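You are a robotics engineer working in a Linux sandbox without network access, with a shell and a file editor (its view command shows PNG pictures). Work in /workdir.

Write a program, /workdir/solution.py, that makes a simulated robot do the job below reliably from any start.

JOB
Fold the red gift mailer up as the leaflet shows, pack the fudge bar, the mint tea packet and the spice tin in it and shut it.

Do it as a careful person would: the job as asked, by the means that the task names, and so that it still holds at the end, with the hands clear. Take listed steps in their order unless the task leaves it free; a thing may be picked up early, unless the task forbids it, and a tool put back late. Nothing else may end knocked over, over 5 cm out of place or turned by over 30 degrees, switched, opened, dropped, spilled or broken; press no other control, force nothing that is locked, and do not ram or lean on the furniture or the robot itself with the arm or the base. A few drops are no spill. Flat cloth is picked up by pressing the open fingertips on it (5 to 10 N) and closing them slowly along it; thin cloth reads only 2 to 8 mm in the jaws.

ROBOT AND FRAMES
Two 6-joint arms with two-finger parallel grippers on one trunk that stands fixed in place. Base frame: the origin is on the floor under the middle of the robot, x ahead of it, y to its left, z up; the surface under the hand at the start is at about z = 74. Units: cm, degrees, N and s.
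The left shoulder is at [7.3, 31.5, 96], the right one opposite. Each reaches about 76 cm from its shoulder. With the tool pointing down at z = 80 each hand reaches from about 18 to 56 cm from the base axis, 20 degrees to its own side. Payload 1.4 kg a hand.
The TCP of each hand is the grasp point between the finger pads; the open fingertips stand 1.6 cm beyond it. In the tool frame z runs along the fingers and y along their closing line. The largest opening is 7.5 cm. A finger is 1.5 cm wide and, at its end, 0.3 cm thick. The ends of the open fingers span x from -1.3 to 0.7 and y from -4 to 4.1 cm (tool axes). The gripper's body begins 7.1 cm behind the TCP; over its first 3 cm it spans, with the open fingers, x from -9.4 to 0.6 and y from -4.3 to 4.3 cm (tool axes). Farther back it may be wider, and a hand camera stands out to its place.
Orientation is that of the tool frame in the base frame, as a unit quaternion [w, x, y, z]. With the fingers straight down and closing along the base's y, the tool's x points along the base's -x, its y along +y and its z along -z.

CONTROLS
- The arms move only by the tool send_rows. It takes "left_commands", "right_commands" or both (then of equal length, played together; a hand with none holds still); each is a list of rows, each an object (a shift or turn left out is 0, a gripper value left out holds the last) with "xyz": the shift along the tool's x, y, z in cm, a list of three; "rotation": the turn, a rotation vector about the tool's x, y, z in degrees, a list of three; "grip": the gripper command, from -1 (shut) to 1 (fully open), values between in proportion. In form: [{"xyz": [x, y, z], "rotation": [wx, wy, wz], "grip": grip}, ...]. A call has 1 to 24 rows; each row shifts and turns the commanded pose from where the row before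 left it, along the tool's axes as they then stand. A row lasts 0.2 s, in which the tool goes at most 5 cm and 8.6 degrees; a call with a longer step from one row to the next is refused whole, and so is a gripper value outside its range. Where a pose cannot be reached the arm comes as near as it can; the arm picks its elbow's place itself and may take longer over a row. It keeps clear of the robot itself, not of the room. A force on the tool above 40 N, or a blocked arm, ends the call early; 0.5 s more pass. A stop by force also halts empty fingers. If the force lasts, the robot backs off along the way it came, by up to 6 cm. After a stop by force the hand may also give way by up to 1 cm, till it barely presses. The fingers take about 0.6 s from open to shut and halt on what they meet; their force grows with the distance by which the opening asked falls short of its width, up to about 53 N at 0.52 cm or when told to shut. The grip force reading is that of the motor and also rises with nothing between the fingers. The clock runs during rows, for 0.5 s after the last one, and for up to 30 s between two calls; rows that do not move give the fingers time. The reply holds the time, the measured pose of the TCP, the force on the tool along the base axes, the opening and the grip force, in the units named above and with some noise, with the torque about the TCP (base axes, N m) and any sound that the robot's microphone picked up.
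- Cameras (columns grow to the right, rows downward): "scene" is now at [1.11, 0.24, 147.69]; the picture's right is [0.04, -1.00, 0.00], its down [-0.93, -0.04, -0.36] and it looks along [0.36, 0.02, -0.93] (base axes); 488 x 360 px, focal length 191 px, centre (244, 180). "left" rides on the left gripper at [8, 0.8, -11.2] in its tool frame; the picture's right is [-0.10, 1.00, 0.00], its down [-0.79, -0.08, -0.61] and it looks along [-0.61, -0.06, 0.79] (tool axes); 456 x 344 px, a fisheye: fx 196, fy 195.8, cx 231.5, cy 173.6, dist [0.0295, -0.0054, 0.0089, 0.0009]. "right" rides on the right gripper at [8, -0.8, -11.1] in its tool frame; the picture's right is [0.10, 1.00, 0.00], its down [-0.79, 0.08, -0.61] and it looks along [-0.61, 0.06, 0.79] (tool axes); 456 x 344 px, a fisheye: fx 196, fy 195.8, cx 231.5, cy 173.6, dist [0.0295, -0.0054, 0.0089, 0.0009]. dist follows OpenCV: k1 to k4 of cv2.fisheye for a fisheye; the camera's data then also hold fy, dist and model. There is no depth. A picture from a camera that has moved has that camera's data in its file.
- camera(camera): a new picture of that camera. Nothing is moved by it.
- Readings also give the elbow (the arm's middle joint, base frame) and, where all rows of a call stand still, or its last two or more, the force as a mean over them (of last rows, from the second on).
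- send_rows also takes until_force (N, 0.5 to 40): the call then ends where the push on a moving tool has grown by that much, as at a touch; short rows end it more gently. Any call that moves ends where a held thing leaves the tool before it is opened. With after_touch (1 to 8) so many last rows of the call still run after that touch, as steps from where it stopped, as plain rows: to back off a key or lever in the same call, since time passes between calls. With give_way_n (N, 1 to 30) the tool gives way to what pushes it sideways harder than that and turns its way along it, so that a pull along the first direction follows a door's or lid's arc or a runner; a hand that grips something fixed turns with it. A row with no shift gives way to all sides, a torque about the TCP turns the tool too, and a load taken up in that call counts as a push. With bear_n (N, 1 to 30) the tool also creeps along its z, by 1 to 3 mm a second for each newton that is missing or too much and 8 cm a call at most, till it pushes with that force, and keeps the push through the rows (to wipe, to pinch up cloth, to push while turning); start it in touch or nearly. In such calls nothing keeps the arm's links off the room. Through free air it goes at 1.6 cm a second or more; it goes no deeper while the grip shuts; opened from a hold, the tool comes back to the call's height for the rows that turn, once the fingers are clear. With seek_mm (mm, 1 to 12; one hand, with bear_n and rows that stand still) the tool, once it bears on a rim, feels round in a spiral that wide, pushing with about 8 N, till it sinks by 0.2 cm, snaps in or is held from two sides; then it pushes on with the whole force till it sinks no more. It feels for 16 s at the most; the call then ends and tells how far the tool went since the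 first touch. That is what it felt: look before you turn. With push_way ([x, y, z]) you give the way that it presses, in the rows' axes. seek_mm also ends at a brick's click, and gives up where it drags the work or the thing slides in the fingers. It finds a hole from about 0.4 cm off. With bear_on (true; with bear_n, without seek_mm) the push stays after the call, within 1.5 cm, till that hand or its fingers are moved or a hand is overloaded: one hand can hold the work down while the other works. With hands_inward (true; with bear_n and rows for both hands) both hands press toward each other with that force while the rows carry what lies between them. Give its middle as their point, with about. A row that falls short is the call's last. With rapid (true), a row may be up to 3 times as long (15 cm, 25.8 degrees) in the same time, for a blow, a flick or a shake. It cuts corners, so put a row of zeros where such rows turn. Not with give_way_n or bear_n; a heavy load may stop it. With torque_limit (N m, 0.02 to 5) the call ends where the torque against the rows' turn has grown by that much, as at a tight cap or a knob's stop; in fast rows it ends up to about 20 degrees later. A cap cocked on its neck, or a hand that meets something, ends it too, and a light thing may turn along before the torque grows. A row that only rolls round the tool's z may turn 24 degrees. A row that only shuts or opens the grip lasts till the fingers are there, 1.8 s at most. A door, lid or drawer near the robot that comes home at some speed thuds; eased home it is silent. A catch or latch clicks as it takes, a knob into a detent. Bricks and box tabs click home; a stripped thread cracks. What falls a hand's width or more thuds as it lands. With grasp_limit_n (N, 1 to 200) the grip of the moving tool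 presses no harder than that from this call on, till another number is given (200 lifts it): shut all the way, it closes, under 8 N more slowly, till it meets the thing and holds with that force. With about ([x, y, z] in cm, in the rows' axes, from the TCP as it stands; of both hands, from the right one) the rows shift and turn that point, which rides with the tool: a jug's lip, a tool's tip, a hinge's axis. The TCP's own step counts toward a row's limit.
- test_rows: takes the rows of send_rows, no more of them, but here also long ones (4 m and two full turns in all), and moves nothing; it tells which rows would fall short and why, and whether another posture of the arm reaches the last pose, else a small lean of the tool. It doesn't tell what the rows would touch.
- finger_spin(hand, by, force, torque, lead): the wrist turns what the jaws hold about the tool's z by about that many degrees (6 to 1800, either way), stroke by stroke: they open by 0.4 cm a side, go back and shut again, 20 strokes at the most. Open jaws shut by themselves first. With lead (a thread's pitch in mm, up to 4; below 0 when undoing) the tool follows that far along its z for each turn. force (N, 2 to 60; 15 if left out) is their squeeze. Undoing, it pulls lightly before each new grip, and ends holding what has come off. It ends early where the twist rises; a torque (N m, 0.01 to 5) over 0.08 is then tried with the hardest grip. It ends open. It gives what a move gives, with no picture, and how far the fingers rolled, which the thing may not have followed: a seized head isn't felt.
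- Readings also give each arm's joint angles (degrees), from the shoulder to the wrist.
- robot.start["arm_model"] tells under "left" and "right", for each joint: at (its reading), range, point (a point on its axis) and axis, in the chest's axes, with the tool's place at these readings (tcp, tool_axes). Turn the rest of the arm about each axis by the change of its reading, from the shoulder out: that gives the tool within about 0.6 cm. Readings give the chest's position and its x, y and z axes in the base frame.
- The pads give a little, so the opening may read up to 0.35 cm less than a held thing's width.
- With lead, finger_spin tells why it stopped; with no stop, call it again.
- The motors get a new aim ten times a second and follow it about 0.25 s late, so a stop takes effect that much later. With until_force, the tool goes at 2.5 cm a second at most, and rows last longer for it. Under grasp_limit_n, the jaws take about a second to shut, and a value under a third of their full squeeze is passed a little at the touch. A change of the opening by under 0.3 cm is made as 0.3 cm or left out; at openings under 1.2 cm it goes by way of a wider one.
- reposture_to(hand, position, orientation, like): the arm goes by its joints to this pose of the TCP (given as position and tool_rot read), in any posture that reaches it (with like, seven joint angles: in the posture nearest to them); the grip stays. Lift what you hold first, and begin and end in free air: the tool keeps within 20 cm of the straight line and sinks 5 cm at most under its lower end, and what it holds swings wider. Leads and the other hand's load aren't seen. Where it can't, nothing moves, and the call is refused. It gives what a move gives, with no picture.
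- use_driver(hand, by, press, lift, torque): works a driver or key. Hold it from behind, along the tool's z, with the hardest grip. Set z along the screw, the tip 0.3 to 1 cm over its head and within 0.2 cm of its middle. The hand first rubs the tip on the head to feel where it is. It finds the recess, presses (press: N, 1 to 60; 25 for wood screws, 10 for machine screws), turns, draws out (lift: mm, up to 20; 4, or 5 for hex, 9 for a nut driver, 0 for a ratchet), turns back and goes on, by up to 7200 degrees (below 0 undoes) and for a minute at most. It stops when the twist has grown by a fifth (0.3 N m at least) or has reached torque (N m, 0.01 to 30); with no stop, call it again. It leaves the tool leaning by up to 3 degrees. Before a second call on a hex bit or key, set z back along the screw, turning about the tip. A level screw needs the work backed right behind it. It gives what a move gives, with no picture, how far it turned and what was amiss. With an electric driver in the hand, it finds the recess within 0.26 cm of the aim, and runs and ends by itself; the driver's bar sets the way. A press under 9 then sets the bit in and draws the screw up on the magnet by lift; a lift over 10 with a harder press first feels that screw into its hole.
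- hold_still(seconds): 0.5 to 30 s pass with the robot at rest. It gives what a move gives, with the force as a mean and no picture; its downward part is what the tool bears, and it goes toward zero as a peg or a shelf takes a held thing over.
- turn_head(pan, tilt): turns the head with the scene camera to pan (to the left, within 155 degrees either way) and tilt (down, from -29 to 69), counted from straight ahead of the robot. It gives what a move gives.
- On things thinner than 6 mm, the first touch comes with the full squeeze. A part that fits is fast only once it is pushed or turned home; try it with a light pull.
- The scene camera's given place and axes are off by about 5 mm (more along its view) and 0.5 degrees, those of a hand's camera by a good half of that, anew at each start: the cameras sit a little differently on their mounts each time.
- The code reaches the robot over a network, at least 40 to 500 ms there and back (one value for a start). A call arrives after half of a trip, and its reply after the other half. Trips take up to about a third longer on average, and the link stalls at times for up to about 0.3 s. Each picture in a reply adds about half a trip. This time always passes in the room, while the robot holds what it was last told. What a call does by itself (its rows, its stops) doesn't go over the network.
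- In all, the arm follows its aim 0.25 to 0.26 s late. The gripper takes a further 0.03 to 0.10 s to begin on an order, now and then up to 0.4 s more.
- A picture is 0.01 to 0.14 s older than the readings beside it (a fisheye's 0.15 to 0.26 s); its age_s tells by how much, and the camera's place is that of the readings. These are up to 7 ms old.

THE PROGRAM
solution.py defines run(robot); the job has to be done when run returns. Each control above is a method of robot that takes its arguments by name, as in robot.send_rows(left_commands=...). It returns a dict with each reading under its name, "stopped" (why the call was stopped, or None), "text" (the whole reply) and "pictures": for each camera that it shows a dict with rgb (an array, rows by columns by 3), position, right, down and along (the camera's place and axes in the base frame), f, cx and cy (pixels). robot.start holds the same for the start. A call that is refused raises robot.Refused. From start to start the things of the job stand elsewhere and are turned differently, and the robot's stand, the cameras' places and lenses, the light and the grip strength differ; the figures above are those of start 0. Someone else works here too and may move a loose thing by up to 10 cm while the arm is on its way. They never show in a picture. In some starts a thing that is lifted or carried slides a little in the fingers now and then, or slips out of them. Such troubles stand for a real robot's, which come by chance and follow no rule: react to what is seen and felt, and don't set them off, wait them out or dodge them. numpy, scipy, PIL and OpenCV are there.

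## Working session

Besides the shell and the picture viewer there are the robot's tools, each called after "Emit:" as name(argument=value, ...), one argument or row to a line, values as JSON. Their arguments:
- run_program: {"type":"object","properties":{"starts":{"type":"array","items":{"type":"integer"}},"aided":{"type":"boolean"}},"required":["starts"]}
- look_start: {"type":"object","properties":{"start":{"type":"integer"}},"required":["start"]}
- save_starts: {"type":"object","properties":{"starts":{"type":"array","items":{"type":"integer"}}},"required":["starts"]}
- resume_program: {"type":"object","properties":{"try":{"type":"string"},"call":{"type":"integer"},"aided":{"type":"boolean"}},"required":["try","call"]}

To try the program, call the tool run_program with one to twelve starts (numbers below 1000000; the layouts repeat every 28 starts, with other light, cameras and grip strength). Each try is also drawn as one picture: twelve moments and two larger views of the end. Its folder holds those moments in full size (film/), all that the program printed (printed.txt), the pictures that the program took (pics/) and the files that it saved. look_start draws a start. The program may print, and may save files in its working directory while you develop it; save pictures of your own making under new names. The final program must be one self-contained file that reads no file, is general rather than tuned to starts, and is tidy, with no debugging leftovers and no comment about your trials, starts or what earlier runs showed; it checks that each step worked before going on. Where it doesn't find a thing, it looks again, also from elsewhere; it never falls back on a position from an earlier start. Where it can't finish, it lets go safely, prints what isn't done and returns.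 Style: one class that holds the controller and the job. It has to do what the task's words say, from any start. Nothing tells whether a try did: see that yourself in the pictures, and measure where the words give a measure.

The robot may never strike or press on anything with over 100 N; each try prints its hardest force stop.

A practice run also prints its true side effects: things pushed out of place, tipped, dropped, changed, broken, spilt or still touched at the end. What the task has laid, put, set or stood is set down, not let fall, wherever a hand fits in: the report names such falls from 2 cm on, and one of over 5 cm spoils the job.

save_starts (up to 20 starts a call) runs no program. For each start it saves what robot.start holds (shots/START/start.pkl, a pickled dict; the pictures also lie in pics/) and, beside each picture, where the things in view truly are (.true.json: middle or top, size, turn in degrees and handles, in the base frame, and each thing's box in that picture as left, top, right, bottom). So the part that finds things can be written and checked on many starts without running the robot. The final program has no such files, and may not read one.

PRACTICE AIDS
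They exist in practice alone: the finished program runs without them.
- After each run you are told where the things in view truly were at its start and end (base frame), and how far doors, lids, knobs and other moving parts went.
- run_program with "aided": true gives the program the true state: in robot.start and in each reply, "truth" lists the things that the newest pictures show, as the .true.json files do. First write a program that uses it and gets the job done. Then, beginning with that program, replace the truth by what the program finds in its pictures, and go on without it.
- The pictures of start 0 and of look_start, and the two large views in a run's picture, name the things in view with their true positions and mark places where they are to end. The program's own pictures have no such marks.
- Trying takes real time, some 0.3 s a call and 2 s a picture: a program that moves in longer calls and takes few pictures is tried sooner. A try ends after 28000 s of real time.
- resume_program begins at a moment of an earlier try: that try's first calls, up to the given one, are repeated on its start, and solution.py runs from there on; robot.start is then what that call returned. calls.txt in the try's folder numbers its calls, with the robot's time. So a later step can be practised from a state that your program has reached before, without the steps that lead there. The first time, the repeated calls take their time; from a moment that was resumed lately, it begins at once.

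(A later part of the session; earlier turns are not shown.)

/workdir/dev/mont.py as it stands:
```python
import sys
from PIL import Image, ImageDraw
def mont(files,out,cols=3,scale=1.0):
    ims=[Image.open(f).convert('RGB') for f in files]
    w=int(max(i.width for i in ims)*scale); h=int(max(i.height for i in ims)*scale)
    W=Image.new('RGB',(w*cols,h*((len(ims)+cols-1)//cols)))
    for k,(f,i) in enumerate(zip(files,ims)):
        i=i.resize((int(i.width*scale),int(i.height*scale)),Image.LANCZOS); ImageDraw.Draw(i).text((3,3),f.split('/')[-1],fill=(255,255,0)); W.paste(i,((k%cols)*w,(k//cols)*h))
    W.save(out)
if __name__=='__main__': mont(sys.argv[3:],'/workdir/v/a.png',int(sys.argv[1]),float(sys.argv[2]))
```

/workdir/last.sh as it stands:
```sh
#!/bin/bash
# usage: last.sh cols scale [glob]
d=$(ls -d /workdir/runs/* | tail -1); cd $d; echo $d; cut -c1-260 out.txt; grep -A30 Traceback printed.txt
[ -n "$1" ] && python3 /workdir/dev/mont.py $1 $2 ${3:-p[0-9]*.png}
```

Emit:
run_program(
  starts=[12,20],
  aided=true,
)

```text
start 12: the program ran to its end; ended at 232 s after 150 calls; force stops 0; side effects: none; picture: runs/014_start12/film.png
truly, at the start (base frame, cm): red gift mailer middle [42.2, 1.8, 74.1], turned -96.0 degrees; fudge bar middle [56.1, 19.9, 74.9], turned 15.0 degrees; red gift mailer inside top [42.6, 1.8, 74.3], turned -96.0 degrees; mint tea packet middle [46.1, 33.8, 74.9], turned 78.0 degrees; spice tin middle [44.4, -36.0, 74.9], turned -123.0 degrees; red gift mailer right front ear middle [31.9, -8.7, 74.1], turned to -0.0 degrees (shut 90.0, open 0.0); red gift mailer right wall top middle [40.5, -15.1, 74.1], turned to 0.0 degrees (shut 90.0, open 0.0); red gift mailer right outer wall middle [40.9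, -11.1, 74.1], turned to -0.0 degrees (shut 90.0, open 0.0); red gift mailer right inner wall middle [40.1, -19.0, 74.1], turned to 0.0 degrees (shut 90.0, open 0.0); red gift mailer front wall middle [33.0, 2.8, 74.1], turned to -0.0 degrees (shut 90.0, open 0.0); red gift mailer right back ear middle [50.1, -10.6, 74.1], turned to 0.0 degrees (shut 90.0, open 0.0); red gift mailer back wall middle [51.5, 0.8, 74.1], turned to -0.0 degrees (shut 90.0, open 0.0); red gift mailer left front ear middle [34.3, 14.2, 74.1], turned to -0.0 degrees (shut 90.0, open 0.0); red gift mailer right lid wing middle [59.4, -11.0, 74.1], turned to 0.0 degrees (shut 90.0, open 0.0); red gift mailer left outer wall middle [43.6, 14.7, 74.1], turned to -0.0 degrees (shut 90.0, open 0.0); red gift mailer lid middle [60.6, -0.1, 74.1], turned to -0.0 degrees (shut 90.0, open 0.0)
truly, at the end (base frame, cm): red gift mailer middle [42.2, 1.8, 74.1], turned -96.0 degrees; fudge bar middle [56.1, 19.9, 74.9], turned 15.0 degrees; red gift mailer inside top [42.6, 1.8, 74.3], turned -96.0 degrees; mint tea packet middle [46.1, 33.8, 74.9], turned 78.0 degrees; spice tin middle [44.4, -36.0, 74.9], turned -123.0 degrees; red gift mailer left inner wall middle [44.4, 22.6, 74.1], turned to 0.0 degrees (shut 90.0, open 0.0); red gift mailer right inner wall middle [40.1, -19.0, 74.1], turned to 0.0 degrees (shut 90.0, open 0.0); red gift mailer left wall top middle [44.0, 18.7, 74.1], turned to 0.0 degrees (shut 90.0, open 0.0); red gift mailer left front ear middle [34.3, 14.2, 74.1], turned to -0.0 degrees (shut 90.0, open 0.0); red gift mailer right wall top middle [40.5, -15.1, 74.1], turned to 0.0 degrees (shut 90.0, open 0.0); red gift mailer left outer wall middle [43.6, 14.7, 74.1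], turned to -0.0 degrees (shut 90.0, open 0.0); red gift mailer right outer wall middle [40.9, -11.1, 74.1], turned to -0.0 degrees (shut 90.0, open 0.0); red gift mailer right front ear middle [31.9, -8.7, 74.1], turned to -0.0 degrees (shut 90.0, open 0.0); red gift mailer left back ear middle [52.5, 12.3, 74.1], turned to 0.0 degrees (shut 90.0, open 0.0); red gift mailer right back ear middle [50.1, -10.6, 74.1], turned to 0.0 degrees (shut 90.0, open 0.0); red gift mailer front wall middle [33.0, 2.8, 74.1], turned to -0.0 degrees (shut 90.0, open 0.0)
truly, parts that move: red gift mailer right front ear turns from 90 (shut) to 0 (open) degrees: -0 at the start, -0 to -0 on the way, -0 at the end; red gift mailer right wall top turns from 90 (shut) to 0 (open) degrees: 0 at the start, 0 to 0 on the way, 0 at the end; red gift mailer right outer wall turns from 90 (shut) to 0 (open) degrees: -0 at the start, -0 to -0 on the way, -0 at the end; red gift mailer right inner wall turns from 90 (shut) to 0 (open) degrees: 0 at the start, 0 to 0 on the way, 0 at the end; red gift mailer front wall turns from 90 (shut) to 0 (open) degrees: -0 at the start, -0 to -0 on the way, -0 at the end; red gift mailer right back ear turns from 90 (shut) to 0 (open) degrees: 0 at the start, 0 to 0 on the way, 0 at the end; red gift mailer back wall turns from 90 (shut) to 0 (open) degrees: -0 at the start, -0 to -0 on the way, -0 at the end; red gift mailer left front ear turns from 90 (shut) to 0 (open) degrees: -0 at the start, -0 to -0 on the way, -0 at the end
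..........

start 20: the program ran to its end; ended at 229 s after 150 calls; force stops 0; side effects: none; picture: runs/014_start20/film.png
truly, at the start (base frame, cm): red gift mailer middle [38.2, 6.9, 74.1], turned -80.0 degrees; fudge bar middle [50.4, 51.1, 74.9], turned -28.0 degrees; red gift mailer inside top [38.6, 7.0, 74.3], turned -80.0 degrees; mint tea packet middle [41.6, 39.3, 74.9], turned 45.0 degrees; spice tin middle [49.2, -27.5, 74.9], turned 59.0 degrees; red gift mailer left inner wall middle [34.7, 27.5, 74.1], turned to 0.0 degrees (shut 90.0, open 0.0); red gift mailer left wall top middle [35.3, 23.6, 74.1], turned to 0.0 degrees (shut 90.0, open 0.0); red gift mailer left outer wall middle [36.0, 19.7, 74.1], turned to -0.0 degrees (shut 90.0, open 0.0); red gift mailer right front ear middle [31.2, -6.0, 74.1], turned to -0.0 degrees (shut 90.0, open 0.0); red gift mailer left back ear middle [45.3, 19.8, 74.1], turned to 0.0 degrees (shut 90.0, open 0.0); red gift mailer front wall middle [29.1, 5.3, 74.1], turned to -0.0 degrees (shut 90.0, open 0.0); red gift mailer left front ear middle [27.2, 16.7, 74.1], turned to -0.0 degrees (shut 90.0, open 0.0); red gift mailer right outer wall middle [40.5, -5.9, 74.1], turned to -0.0 degrees (shut 90.0, open 0.0); red gift mailer right wall top middle [41.1, -9.8, 74.1], turned to 0.0 degrees (shut 90.0, open 0.0); red gift mailer left lid wing middle [54.5, 20.8, 74.1], turned to 0.0 degrees (shut 90.0, open 0.0); red gift mailer right inner wall middle [41.8, -13.7, 74.1], turned to 0.0 degrees (shut 90.0, open 0.0)
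truly, at the end (base frame, cm): red gift mailer middle [38.2, 6.9, 74.1], turned -80.0 degrees; fudge bar middle [50.4, 51.1, 74.9], turned -28.0 degrees; red gift mailer inside top [38.6, 7.0, 74.3], turned -80.0 degrees; mint tea packet middle [41.6, 39.3, 74.9], turned 45.0 degrees; spice tin middle [49.2, -27.5, 74.9], turned 59.0 degrees; red gift mailer left inner wall middle [34.7, 27.5, 74.1], turned to 0.0 degrees (shut 90.0, open 0.0); red gift mailer left wall top middle [35.3, 23.6, 74.1], turned to 0.0 degrees (shut 90.0, open 0.0); red gift mailer left outer wall middle [36.0, 19.7, 74.1], turned to -0.0 degrees (shut 90.0, open 0.0); red gift mailer left front ear middle [27.2, 16.7, 74.1], turned to -0.0 degrees (shut 90.0, open 0.0); red gift mailer left back ear middle [45.3, 19.8, 74.1], turned to 0.0 degrees (shut 90.0, open 0.0); red gift mailer right inner wall middle [41.8, -13.7, 74.1], turned to 0.0 degrees (shut 90.0, open 0.0); red gift mailer left lid wing middle [54.5, 20.8, 74.1], turned to 0.0 degrees (shut 90.0, open 0.0); red gift mailer right wall top middle [41.1, -9.8, 74.1], turned to 0.0 degrees (shut 90.0, open 0.0); red gift mailer right front ear middle [31.2, -6.0, 74.1], turned to -0.0 degrees (shut 90.0, open 0.0); red gift mailer front wall middle [29.1, 5.3, 74.1], turned to -0.0 degrees (shut 90.0, open 0.0); red gift mailer right outer wall middle [40.5, -5.9, 74.1], turned to -0.0 degrees (shut 90.0, open 0.0)
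truly, parts that move: red gift mailer left inner wall turns from 90 (shut) to 0 (open) degrees: 0 at the start, 0 to 0 on the way, 0 at the end; red gift mailer left wall top turns from 90 (shut) to 0 (open) degrees: 0 at the start, 0 to 0 on the way, 0 at the end; red gift mailer left outer wall turns from 90 (shut) to 0 (open) degrees: -0 at the start, -0 to -0 on the way, -0 at the end; red gift mailer right front ear turns from 90 (shut) to 0 (open) degrees: -0 at the start, -0 to -0 on the way, -0 at the end; red gift mailer left back ear turns from 90 (shut) to 0 (open) degrees: 0 at the start, 0 to 0 on the way, 0 at the end; red gift mailer front wall turns from 90 (shut) to 0 (open) degrees: -0 at the start, -0 to -0 on the way, -0 at the end; red gift mailer left front ear turns from 90 (shut) to 0 (open) degrees: -0 at the start, -0 to -0 on the way, -0 at the end; red gift mailer right outer wall turns from 90 (shut) to 0 (open) degrees: -0 at the start, -0 to -0 on the way, -0 at the end
..........
```

```bash
cd /workdir; ./last.sh 8 0.5
```

```text
/workdir/runs/014_start20
```

```bash
cd /workdir; ls; ls dev runs; cat solution.py; cat dev/kin.py; cat dev/bot1.py; cat geo.py; cat last.sh
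```

```text
dev
geo.py
last.sh
pics
runs
shots
solution.py
start0
v
dev:
__pycache__
bot0.py
bot1.py
kin.py
mont.py
t1.py
t2.py
t3.py

runs:
003_start0
004_start0
005_start9
006_start12
007_start12
008_start12
009_start12
010_start12
011_start12
012_start12
013_start12
014_start12
014_start20
import sys; sys.path.insert(0,'/workdir/dev')
from bot1 import *
def job(b):
    rng=np.random.default_rng(1)
    park={'left':[28,42,92],'right':[28,-42,92]}
    b.play({h:b.path(h,[(park[h],DOWN)]) for h in H}); b.pic('scene')
    for h,sg in (('right',1),('left',-1)):
        n=0
        while n<24:
            p=np.array([rng.uniform(28,50),sg*rng.uniform(-22,5),rng.uniform(78,90)])
            R=Rx(sg*rng.uniform(-5,50))@Ry(rng.uniform(-30,10))@Rz(sg*rng.uniform(-20,110))@DOWN
            q,e=b.arm[h].ik(p-R@TIP,R,b.S['qd'][h])
            if e>0.05 or (np.abs(q-b.arm[h].lim.T).min()<0.08) or q[2]<0.7: continue
            if (p+R@[8,0,-12.8])[2]<79 or (p+R@[8,0,-12.8])[0]<22: continue
            path=b.path(h,[(p,R)])
            if max(b.arm[h].ik(w[0],w[1],q)[1] for w in path)>0.1: continue
            try: b.play({h:path})
            except Exception as e: continue
            b.send({h:[b.S['cmd'][h]+(None,)]})
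            b.pic(h); n+=1
        b.go(h,(park[h],DOWN))
def run(robot): main(robot,job)
import numpy as np
from scipy.spatial.transform import Rotation as Ro
def q2R(q): return Ro.from_quat([q[1],q[2],q[3],q[0]]).as_matrix()
def rotv(v):
    v=np.asarray(v,float); a=np.linalg.norm(v)
    if a<1e-12: return np.eye(3)
    k=v/a; K=np.array([[0,-k[2],k[1]],[k[2],0,-k[0]],[-k[1],k[0],0]])
    return np.eye(3)+np.sin(a)*K+(1-np.cos(a))*K@K
def logR(R): return Ro.from_matrix(R).as_rotvec()
def unit(v): v=np.asarray(v,float); return v/np.linalg.norm(v)
J6=[0,1,3,4,5,6]
class Arm:
    def __init__(s,m,chest):
        s.q0=np.radians(np.array(m['at'])[J6]); s.lim=np.radians(np.array(m['range'])[J6])
        s.pt=np.array(m['point'])[J6]+chest; s.ax=np.array([unit(a) for a in np.array(m['axis'])[J6]])
        s.p0=np.array(m['tcp'])+chest; s.R0=Ro.from_matrix(np.array(m['tool_axes']).T).as_matrix()
    def fk(s,q,full=False):
        R=np.eye(3); t=np.zeros(3); P=[];A=[]
        for i in range(6):
            P.append(R@s.pt[i]+t); A.append(R@s.ax[i])
            Ri=rotv(s.ax[i]*(q[i]-s.q0[i])); t=t+R@(s.pt[i]-Ri@s.pt[i]); R=R@Ri
        p=R@s.p0+t; R=R@s.R0
        if full:
            P=np.array(P);A=np.array(A)
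            return p,R,np.vstack([np.cross(A,p-P).T,A.T]),P
        return p,R
    def ik(s,p,R,q,it=40):
        q=np.array(q,float); W=np.array([1,1,1,20,20,20.])
        for k in range(it):
            pp,RR,J,_=s.fk(q,True)
            e=np.r_[p-pp,logR(R@RR.T)]*W
            if np.abs(e).max()<2e-3: break
            J=J*W[:,None]
            d=np.linalg.solve(J.T@J+0.5*np.eye(6),J.T@e)
            q=np.clip(q+d*min(1,0.4/np.abs(d).max()),s.lim[:,0],s.lim[:,1])
        return q,np.abs(e).max()
def tool(z,x):
    z=unit(z); x=np.asarray(x,float); x=unit(x-z*(x@z)); return np.column_stack([x,np.cross(z,x),z])
import numpy as np, pickle, os, time, glob
from kin import *
from PIL import Image
np.set_printoptions(precision=2,suppress=True,linewidth=200)
H=('left','right')
DOWN=tool([0,0,-1],[-1,0,0])
def Rz(a): return rotv([0,0,np.radians(a)])
def Ry(a): return rotv([0,np.radians(a),0])
def Rx(a): return rotv([np.radians(a),0,0])
DEAD=np.radians([0.27,1.3,0.72,0.75,0.85,0.75]); OFFS=np.radians([0,-0.05,-0.35,0.15,0,0])
KP=np.array([80,80,80,10.5,10.5,10.5])*100
TIP=np.array([-0.3,0,1.6])
SH={'left':np.array([6,30.]),'right':np.array([6,-30.])}
class Bot:
    def __init__(s,robot):
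        s.robot=robot; s.r=robot.start
        d=pickle.load(open('/workdir/shots/0/start.pkl','rb'))
        s.arm={h:Arm(d['arm_model'][h],np.array([0,0,96.])) for h in H}
        s.S=dict(cmd={h:s.pose(h) for h in H},des={h:s.pose(h) for h in H},qd={h:s.q(h) for h in H},dirn={h:np.zeros(6) for h in H},n=0)
        s.log=[]; s.truth={}
        if s.r.get('time',1)>0.01:
            for f in sorted(glob.glob('/workdir/runs/*/log.pkl'))[::-1]:
                m=[l for l in pickle.load(open(f,'rb')) if 'S' in l and l['r']['time']==s.r['time'] and np.abs(np.array(l['r']['left_position']+l['r']['right_position'])-np.array(s.r['left_position']+s.r['right_position'])).max()<0.1]
                if m: s.S=m[-1]['S']; print('resumed from',f,s.S['n']); break
            else: raise Exception('no state')
        s.upd(s.r)
    def upd(s,r):
        for t in r.get('truth') or []: s.truth[t['name'].replace('red gift mailer','').strip() or 'box']=dict(t,n=s.S['n'])
    def pose(s,h): return np.array(s.r[h+'_position'],float),q2R(s.r[h+'_tool_rot'])
    def tip(s,h,off=TIP): p,R=s.pose(h); return p+R@off
    def q(s,h): return s.arm[h].ik(*s.pose(h),np.radians(np.array(s.r[h+'_joint angles'])[J6]))[0]
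    def note(s,r):
        s.r=r; s.S['n']+=1; s.upd(r)
        s.log.append(pickle.loads(pickle.dumps(dict(r={k:v for k,v in r.items() if k!='pictures'},S=s.S))))
        if r['stopped']: print('STOP',s.S['n'],r['stopped']); raise Exception('stop')
        for k in r:
            if not k.startswith(('left_','right_','chest','head','text','truth','time','stopped','pictures')) and 'allow a turn' not in k:
                if 'stops so far' not in k: print('NOTE',s.S['n'],k,r[k])
                for h in H:
                    if k.startswith(h+' hand out of reach'):
                        s.S['cmd'][h]=s.S['des'][h]=s.pose(h); s.S['qd'][h]=s.q(h)
                        raise Exception('short')
    def send(s,paths,**kw):
        n=max(len(v) for v in paths.values()); cmd=s.S['cmd']
        for i in range(0,n,24):
            rows={}
            for h,path in paths.items():
                out=[]
                for k in range(i,min(n,i+24)):
                    p,R,g=path[min(k,len(path)-1)]; p0,R0=cmd[h]
                    row={'xyz':(R0.T@(p-p0)).tolist(),'rotation':np.degrees(logR(R0.T@R)).tolist()}
                    if g is not None: row['grip']=g
                    out.append(row); cmd[h]=(p,R)
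                rows[h+'_commands']=out
            s.note(s.robot.send_rows(**rows,**kw))
    def play(s,paths,**kw):
        out={}
        for h,path in paths.items():
            A=s.arm[h]; o=[]; q0=s.S['qd'][h]
            for p,R,g,F,off in path:
                q,e=A.ik(p,R,q0)
                if e>0.5: print('IK short',h,round(e,1),p,np.degrees(q)); raise Exception('ik')
                s.S['dirn'][h]=np.clip(s.S['dirn'][h]+(q-q0)/np.radians(0.15),-1,1); q0=q
                J=A.fk(q,True)[2]; tau=J.T@np.r_[F,np.cross(R@off,F)]
                o.append(A.fk(np.clip(q+OFFS+DEAD*s.S['dirn'][h]+tau/KP,A.lim[:,0]+.01,A.lim[:,1]-.01))+(g,))
            s.S['qd'][h]=q0; s.S['des'][h]=(p,R); s.S.setdefault('F',{})[h]=F; out[h]=o
        s.send(out,**kw)
    def path(s,h,pts,g=None,step=2.5,off=TIP,F=(0,0,0),rs=5):
        p,R=s.S['des'][h]; p=p+R@off; F0=s.S.get('F',{}).get(h,np.zeros(3)); o=[]
        for w in pts:
            if isinstance(w,tuple): w=dict(zip('pRg',w))
            elif not isinstance(w,dict): w=dict(p=w)
            p1=np.array(w.get('p',p),float); R1=w.get('R',R); F1=np.array(w.get('F',F),float); v=logR(R.T@R1)
            n=int(max(1,w.get('n',1),np.ceil(np.linalg.norm(p1-p)/w.get('step',step)+np.linalg.norm(F1-F0)/5),np.ceil(np.degrees(np.linalg.norm(v))/rs+np.linalg.norm(F1-F0)/5)))
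            for k in range(1,n+1):
                t=k/n; Rk=R@rotv(v*t); o.append((p+(p1-p)*t-Rk@off,Rk,w.get('g',g),F0+(F1-F0)*t,off))
            p,R,F0=p1,R1,F1
        return o
    def go(s,h,*pts,g=None,step=2.5,off=TIP,F=(0,0,0),**kw): s.play({h:s.path(h,pts,g,step,off,F)},**kw)
    def grip(s,h,g,**kw): s.send({h:[s.S['cmd'][h]+(g,)]},**kw)
    def pic(s,c,name=None):
        r=s.robot.camera(camera=c); s.S['n']+=1; P=r['pictures'][c]; s.upd(r)
        name=name or f"p{s.S['n']:03d}_{c}"
        Image.fromarray(P['rgb']).save(name+'.png'); pickle.dump(dict(P,r={k:v for k,v in s.r.items() if k!='pictures'},truth=r.get('truth')),open(name+'.pkl','wb')); return P
    def save(s): pickle.dump(s.log,open('log.pkl','wb'))
    def frame(s):
        t=s.truth['box']; return np.array([t['centre'][0],t['centre'][1],74.]),Rz(t['yaw'])
    def show(s,h,tag='',names=None,off=TIP):
        c,B=s.frame(); t=s.truth['box']; p,R=s.S['des'][h]
        ang=' '.join(f"{''.join(w[0] for w in k.split()) if k not in('lid',) else k}{'g' if 'wing' in k else ''}={v['now']:.0f}" for k,v in s.truth.items() if 'now' in v and v['n']>=s.S['n']-0 and abs(v['now'])>0.5)
        f=lambda v:','.join('%.1f'%x for x in v)
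        print(s.S['n'],tag,'d',f((p+R@off-c)@B),'at',f((s.tip(h,off)-c)@B),'F',f(np.array(s.r[h+'_wrist_force'])@B),'box',f(t['centre']),int(t['yaw']),t['tilt'],ang)
def main(robot,f):
    import sys; so=sys.stdout; sys.stdout=open('out.txt','w'); b=Bot(robot)
    try: f(b)
    except Exception:
        import traceback; print(traceback.format_exc()[-600:])
    finally: b.save(); sys.stdout.flush(); sys.stdout=so; print('.'*10)
import json,glob,numpy as np,collections
acc=collections.defaultdict(list)
for i in range(28):
    T={}
    for f in glob.glob(f'shots/{i}/pics/*.true.json'):
        for t in json.load(open(f))['things']: T[t['name']]=t
    m=T['red gift mailer']; c=np.array(m['centre'])
    a=np.radians(m['yaw'])
    # refine yaw
    R=np.array([[np.cos(a),-np.sin(a),0],[np.sin(a),np.cos(a),0],[0,0,1]])
    for n,t in T.items():
        if n.startswith('red gift mailer '):
            for k in('centre','top','pivot'):
                if k in t: acc[n,k].append((np.array(t[k])-c)@R)
            if 'axis' in t: acc[n,'axis'].append(np.array(t['axis'])@R)
            if 'handles' in t: acc[n,'handle'].append((np.array(t['handles'][0])-c)@R)
            if 'shut_open' in t: acc[n,'so'].append(t['shut_open']+[t['now']])
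        elif n not in('red gift mailer','fudge bar','mint tea packet','spice tin'): print(i,t)
for k in sorted(acc):
    v=np.array(acc[k]); print(k[0][16:].ljust(20),k[1].ljust(7),len(v),v.mean(0).round(2),v.std(0).round(2))
#!/bin/bash
# usage: last.sh cols scale [glob]
d=$(ls -d /workdir/runs/* | tail -1); cd $d; echo $d; cut -c1-260 out.txt; grep -A30 Traceback printed.txt
[ -n "$1" ] && python3 /workdir/dev/mont.py $1 $2 ${3:-p[0-9]*.png}
```

View /workdir/v/a.png

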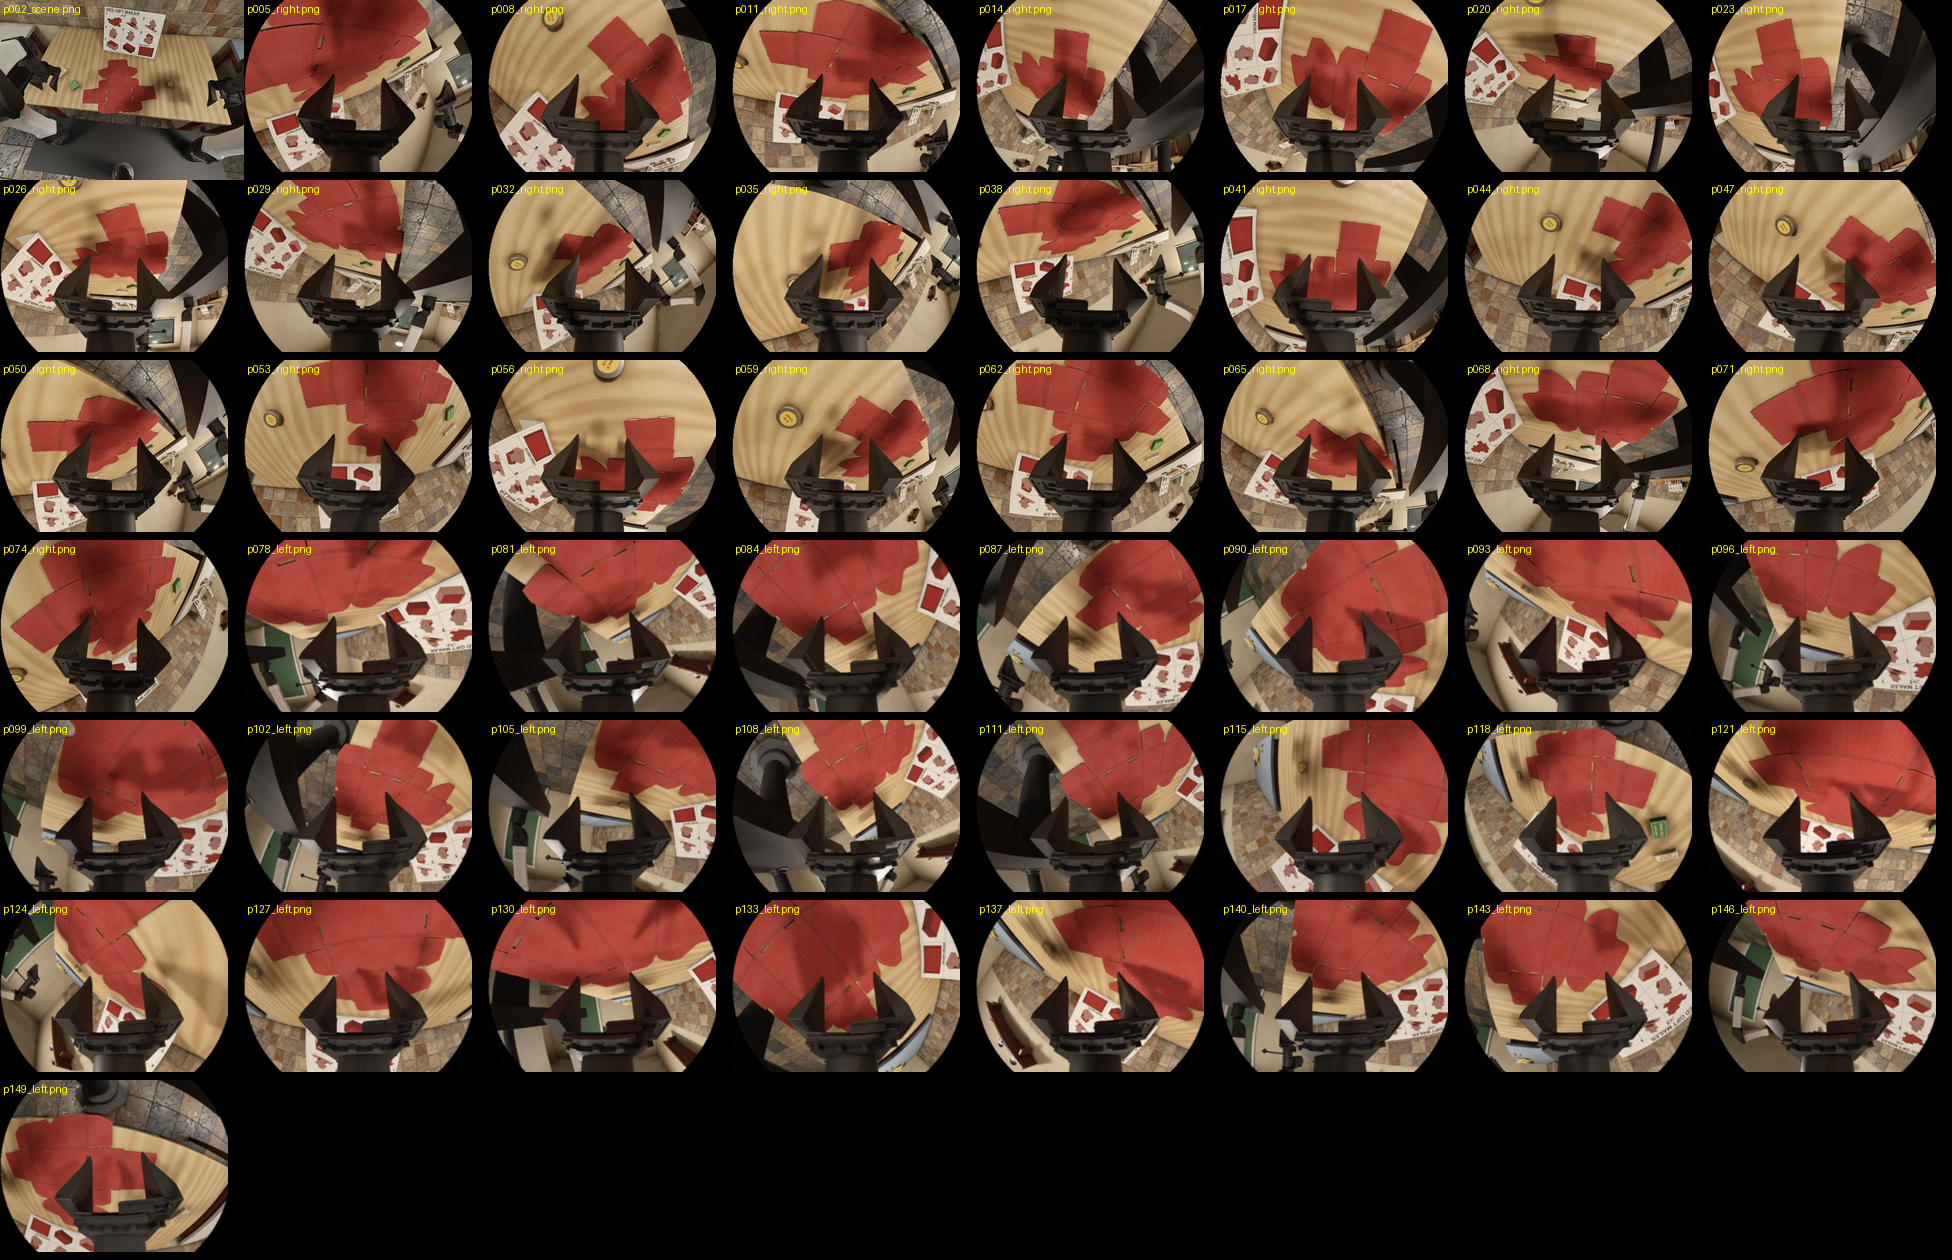

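View /workdir/start0/pics/000_scene.png

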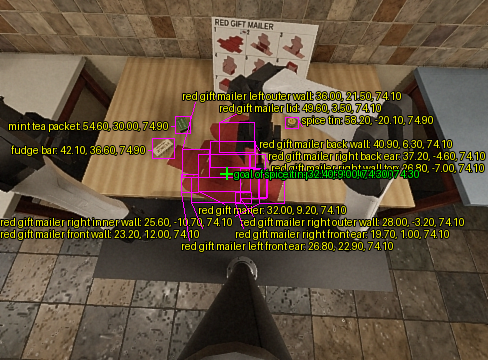

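```bash
cd /workdir; python3 geo.py; python3 -c "
import pickle
d=pickle.load(open('runs/014_start20/p053_right.pkl','rb'))
for k,v in d.items():
    if k!='rgb': print(k,str(v)[:1800])
"; python3 dev/mont.py 2 2 runs/014_start20/p053_right.png runs/014_start20/p017_right.png runs/014_start20/p149_left.png runs/014_start20/p096_left.png
```

```text
back wall            axis    24 [1. 0. 0.] [0.   0.01 0.  ]
back wall            centre  24 [0.01 9.32 0.  ] [0.07 0.04 0.  ]
back wall            pivot   24 [0.01 5.65 0.  ] [0.04 0.04 0.  ]
back wall            so      24 [90.  0.  0.] [0. 0. 0.]
front wall           axis    24 [-1. -0.  0.] [0.   0.01 0.  ]
front wall           centre  24 [-0.01 -9.28  0.  ] [0.06 0.02 0.  ]
front wall           pivot   24 [ 0.   -5.64  0.  ] [0.05 0.04 0.  ]
front wall           so      24 [90.  0.  0.] [0. 0. 0.]
inside               top     28 [0.  0.4 0.2] [0.04 0.03 0.  ]
left back ear        axis    20 [-0.  1.  0.] [0.01 0.   0.  ]
left back ear        centre  20 [-11.53   9.17   0.  ] [0.07 0.06 0.  ]
left back ear        handle  20 [-13.45   8.78   0.  ] [0.07 0.08 0.  ]
left back ear        pivot   20 [-9.    9.38  0.  ] [0.08 0.05 0.  ]
left back ear        so      20 [90.  0.  0.] [0. 0. 0.]
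left front ear       axis    25 [-0.  1.  0.] [0.01 0.   0.  ]
left front ear       centre  25 [-11.52  -9.16   0.  ] [0.05 0.08 0.  ]
left front ear       handle  25 [-13.45  -8.77   0.  ] [0.04 0.09 0.  ]
left front ear       pivot   25 [-8.98 -9.37  0.  ] [0.06 0.05 0.  ]
left front ear       so      25 [90.  0.  0.] [0. 0. 0.]
left inner wall      axis    16 [0. 1. 0.] [0.01 0.   0.  ]
left inner wall      centre  16 [-2.091e+01  2.000e-02  0.000e+00] [0.04 0.11 0.  ]
left inner wall      handle  16 [-2.374e+01  2.000e-02  0.000e+00] [0.04 0.14 0.  ]
left inner wall      pivot   16 [-17.31   0.02   0.  ] [0.04 0.09 0.  ]
left inner wall      so      16 [90.  0.  0.] [0. 0. 0.]
left lid wing        axis    11 [0. 1. 0.] [0.01 0.   0.  ]
left lid wing        centre  11 [-10.88  18.41   0.  ] [0.11 0.08 0.  ]
left lid wing        handle  11 [-13.77  19.46   0.  ] [0.12 0.07 0.  ]
left lid wing        pivot   11 [-8.19 18.29  0.  ] [0.1  0.06 0.  ]
left lid wing        so      11 [90.  0.  0.] [0. 0. 0.]
left outer wall      axis    26 [-0.  1.  0.] [0.01 0.   0.  ]
left outer wall      centre  26 [-13.  -0.   0.] [0.04 0.08 0.  ]
left outer wall      pivot   26 [-9.33 -0.    0.  ] [0.05 0.06 0.  ]
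left outer wall      so      26 [90.  0.  0.] [0. 0. 0.]
left wall top        axis    19 [0. 1. 0.] [0.01 0.   0.  ]
left wall top        centre  19 [-16.98   0.     0.  ] [0.05 0.09 0.  ]
left wall top        pivot   19 [-1.663e+01  1.000e-02  0.000e+00] [0.03 0.11 0.  ]
left wall top        so      19 [90.  0.  0.] [0. 0. 0.]
lid                  axis    13 [ 1. -0.  0.] [0.   0.01 0.  ]
lid                  centre  13 [ 0.02 18.46  0.  ] [0.09 0.05 0.  ]
lid                  pivot   13 [ 0.   12.95  0.  ] [0.08 0.03 0.  ]
lid                  so      13 [90.  0.  0.] [0. 0. 0.]
right back ear       axis    19 [ 0. -1.  0.] [0.01 0.   0.  ]
right back ear       centre  19 [11.51  9.17  0.  ] [0.06 0.05 0.  ]
right back ear       handle  19 [13.42  8.79  0.  ] [0.06 0.07 0.  ]
right back ear       pivot   19 [8.98 9.38 0.  ] [0.07 0.05 0.  ]
right back ear       so      19 [90.  0.  0.] [0. 0. 0.]
right front ear      axis    22 [ 0. -1.  0.] [0.01 0.   0.  ]
right front ear      centre  22 [11.51 -9.15  0.  ] [0.04 0.06 0.  ]
right front ear      handle  22 [13.44 -8.76  0.  ] [0.04 0.07 0.  ]
right front ear      pivot   22 [ 8.99 -9.37  0.  ] [0.04 0.05 0.  ]
right front ear      so      22 [90.  0.  0.] [0. 0. 0.]
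right inner wall     axis    22 [ 0. -1.  0.] [0.01 0.   0.  ]
right inner wall     centre  22 [2.091e+01 1.000e-02 0.000e+00] [0.04 0.09 0.  ]
right inner wall     handle  22 [2.373e+01 1.000e-02 0.000e+00] [0.04 0.11 0.  ]
right inner wall     pivot   22 [1.73e+01 1.00e-02 0.00e+00] [0.04 0.08 0.  ]
right inner wall     so      22 [90.  0.  0.] [0. 0. 0.]
right lid wing       axis    14 [ 0. -1.  0.] [0.01 0.   0.  ]
right lid wing       centre  14 [10.91 18.43  0.  ] [0.1  0.06 0.  ]
right lid wing       handle  14 [13.77 19.46  0.  ] [0.11 0.07 0.  ]
right lid wing       pivot   14 [ 8.19 18.29  0.  ] [0.09 0.06 0.  ]
right lid wing       so      14 [90.  0.  0.] [0. 0. 0.]
right outer wall     axis    22 [ 0. -1.  0.] [0.01 0.   0.  ]
right outer wall     centre  22 [1.299e+01 1.000e-02 0.000e+00] [0.04 0.06 0.  ]
right outer wall     pivot   22 [9.33 0.01 0.  ] [0.04 0.06 0.  ]
right outer wall     so      22 [90.  0.  0.] [0. 0. 0.]
right wall top       axis    22 [ 0. -1.  0.] [0.01 0.   0.  ]
right wall top       centre  22 [16.98  0.    0.  ] [0.04 0.08 0.  ]
right wall top       pivot   22 [1.662e+01 1.000e-02 0.000e+00] [0.04 0.08 0.  ]
right wall top       so      22 [90.  0.  0.] [0. 0. 0.]
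tuck flap            axis    9 [ 1. -0.  0.] [0.   0.01 0.  ]
tuck flap            centre  9 [ 0.05 27.21  0.  ] [0.16 0.04 0.  ]
tuck flap            handle  9 [ 0.06 29.72  0.  ] [0.16 0.03 0.  ]
tuck flap            pivot   9 [ 0.05 23.91  0.  ] [0.13 0.04 0.  ]
tuck flap            so      9 [90.  0.  0.] [0. 0. 0.]
position [37.02 -9.08 98.44]
right [-0.19    0.9607  0.2024]
down [ 0.6792 -0.0203  0.7338]
along [ 0.709   0.2768 -0.6486]
f 196.0
cx 231.5
cy 173.6
fy 195.8
dist [ 0.0295 -0.0054  0.0089  0.0009]
model fisheye
age_s 0.214
r {'stopped': None, 'text': "time: 78.1\nleft_position: [27.49, 42.02, 93.92]\nleft_tool_rot: [0.006, 0.0, 1.0, 0.001]\nleft_wrist_force: [2.5, -0.3, 0.1]\nleft_mean force: [2.21, 0.9, 0.18]\nleft_moment: [0.01, 0.08, 0.05]\nleft_gripper_width: 7.49\nleft_finger_force: 0.1\nleft_joint angles: [-25.1, 3.1, 0.0, 110.7, 65.6, 89.7, -25.1]\nleft_elbow: [9.1, 31.39, 122.42]\nright_position: [46.5, -5.35, 89.26]\nright_tool_rot: [0.077, -0.038, 0.99, 0.113]\nright_wrist_force: [-8.0, -3.8, -1.6]\nright_mean force: [-9.41, -4.41, -1.42]\nright_moment: [0.09, -0.03, 0.07]\nright_gripper_width: 7.49\nright_finger_force: 0.0\nright_joint angles: [26.4, 44.5, 0.0, 63.1, 58.9, 81.8, 22.9]\nright_elbow: [24.29, -20.89, 114.8]\nright joints allow a turn about the tool's z of: [90.0, -140.0]\nchest position: [-0.01, -0.01, 95.99]\nchest axes: [[1.0, 0.0, 0.0], [0.0, 1.0, 0.0], [0.0, 0.0, 1.0]]\nhead pan, tilt: [6.3, 61.7]", 'time': 78.1, 'left_position': [27.49, 42.02, 93.92], 'left_tool_rot': [0.006, 0.0, 1.0, 0.001], 'left_wrist_force': [2.5, -0.3, 0.1], 'left_mean force': [2.21, 0.9, 0.18], 'left_moment': [0.01, 0.08, 0.05], 'left_gripper_width': 7.49, 'left_finger_force': 0.1, 'left_joint angles': [-25.1, 3.1, 0.0, 110.7, 65.6, 89.7, -25.1], 'left_elbow':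 [9.1, 31.39, 122.42], 'right_position': [46.5, -5.35, 89.26], 'right_tool_rot': [0.077, -0.038, 0.99, 0.113], 'right_wrist_force': [-8.0, -3.8, -1.6], 'right_mean force': [-9.41, -4.41, -1.42], 'right_moment': [0.09, -0.03, 0.07], 'right_gripper_width': 7.49, 'right_finger_force': 0.0, 'right_joint angles': [26.4, 44.5, 0.0, 63.1, 58.9, 81.8, 22.9], 'right_elbow': [24.29, -20.89, 114.8], "right joints allow a turn about the tool's z of": [90.0, -140.0], 'chest position': [-0.01, -0.01, 95.99], 'chest axes': [[1.0, 0.0, 0.0], [0.0, 
truth [{'name': 'red gift mailer', 'centre': [38.2, 6.9, 74.1], 'size': [18.6, 11.3, 0.3], 'yaw': -80.0, 'tilt': 0, 'foot_top_z': [74.0, 74.3]}, {'name': 'fudge bar', 'centre': [50.4, 51.1, 74.9], 'size': [8.5, 4.2, 1.8], 'yaw': -28.0, 'tilt': 0, 'foot_top_z': [74.0, 75.8]}, {'name': 'red gift mailer inside', 'top': [38.6, 7.0, 74.3], 'size': [14.2, 8.6], 'yaw': -80.0}, {'name': 'mint tea packet', 'centre': [41.6, 39.3, 74.9], 'size': [7.0, 4.8, 1.8], 'yaw': 45.0, 'tilt': 0, 'foot_top_z': [74.0, 75.8]}, {'name': 'spice tin', 'centre': [49.2, -27.5, 74.9], 'size': [5.4, 5.4, 1.8], 'yaw': 59.0, 'tilt': 0, 'foot_top_z': [74.0, 75.8]}, {'name': 'red gift mailer right back ear', 'centre': [49.2, -2.9, 74.1], 'handles': [[49.2, -4.9, 74.1]], 'moves': 'turns', 'axis': [-0.99, -0.17, 0.0], 'pivot': [49.0, -0.4, 74.1], 'now': 0.0, 'shut_open': [90.0, 0.0]}, {'name': 'red gift mailer right outer wall', 'centre': [40.5, -5.9, 74.1], 'moves': 'turns', 'axis': [-0.99, -0.17, 0.0], 'pivot': [39.8, -2.3, 74.1], 'now': -0.0, 'shut_open': [90.0, 0.0]}, {'name': 'red gift mailer right wall top', 'centre': [41.1, -9.8, 74.1], 'moves': 'turns', 'axis': [-0.99, -0.17, 0.0], 'pivot': [41.1, -9.5, 74.1], 'now': 0.0, 'shut_open': [90.0, 0.0]}, {'name': 'red gift mailer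 right inner wall', 'centre': [41.8, -13.7, 74.1], 'handles': [[42.3, -16.5, 74.1]], 'moves': 'turns', 'axis': [-0.99, -0.17, 0.0], 'pivot': [41.2, -10.2, 74.1], 'now': 0.0, 'shut_open': [90.0, 0.0]}, {'name': 'red gift mailer right lid wing', 'centre': [58.2, -0.7, 74.1], 'handles': [[59.7, -3.4, 74.1]], 'moves': 'turns', 'axis': [-0.99, -0.17, 0.0], 'pivot': [57.6, 1.9, 74.1], 'now': 0.0, 'shut_open': [90.0, 0.0]}, {'name': 'red gift mailer back wall', 'centre': [47.4, 8.5, 74.1], 'moves': 'turns', 'axis': [0.17, -0.99, 0.0], 'pivot'
```

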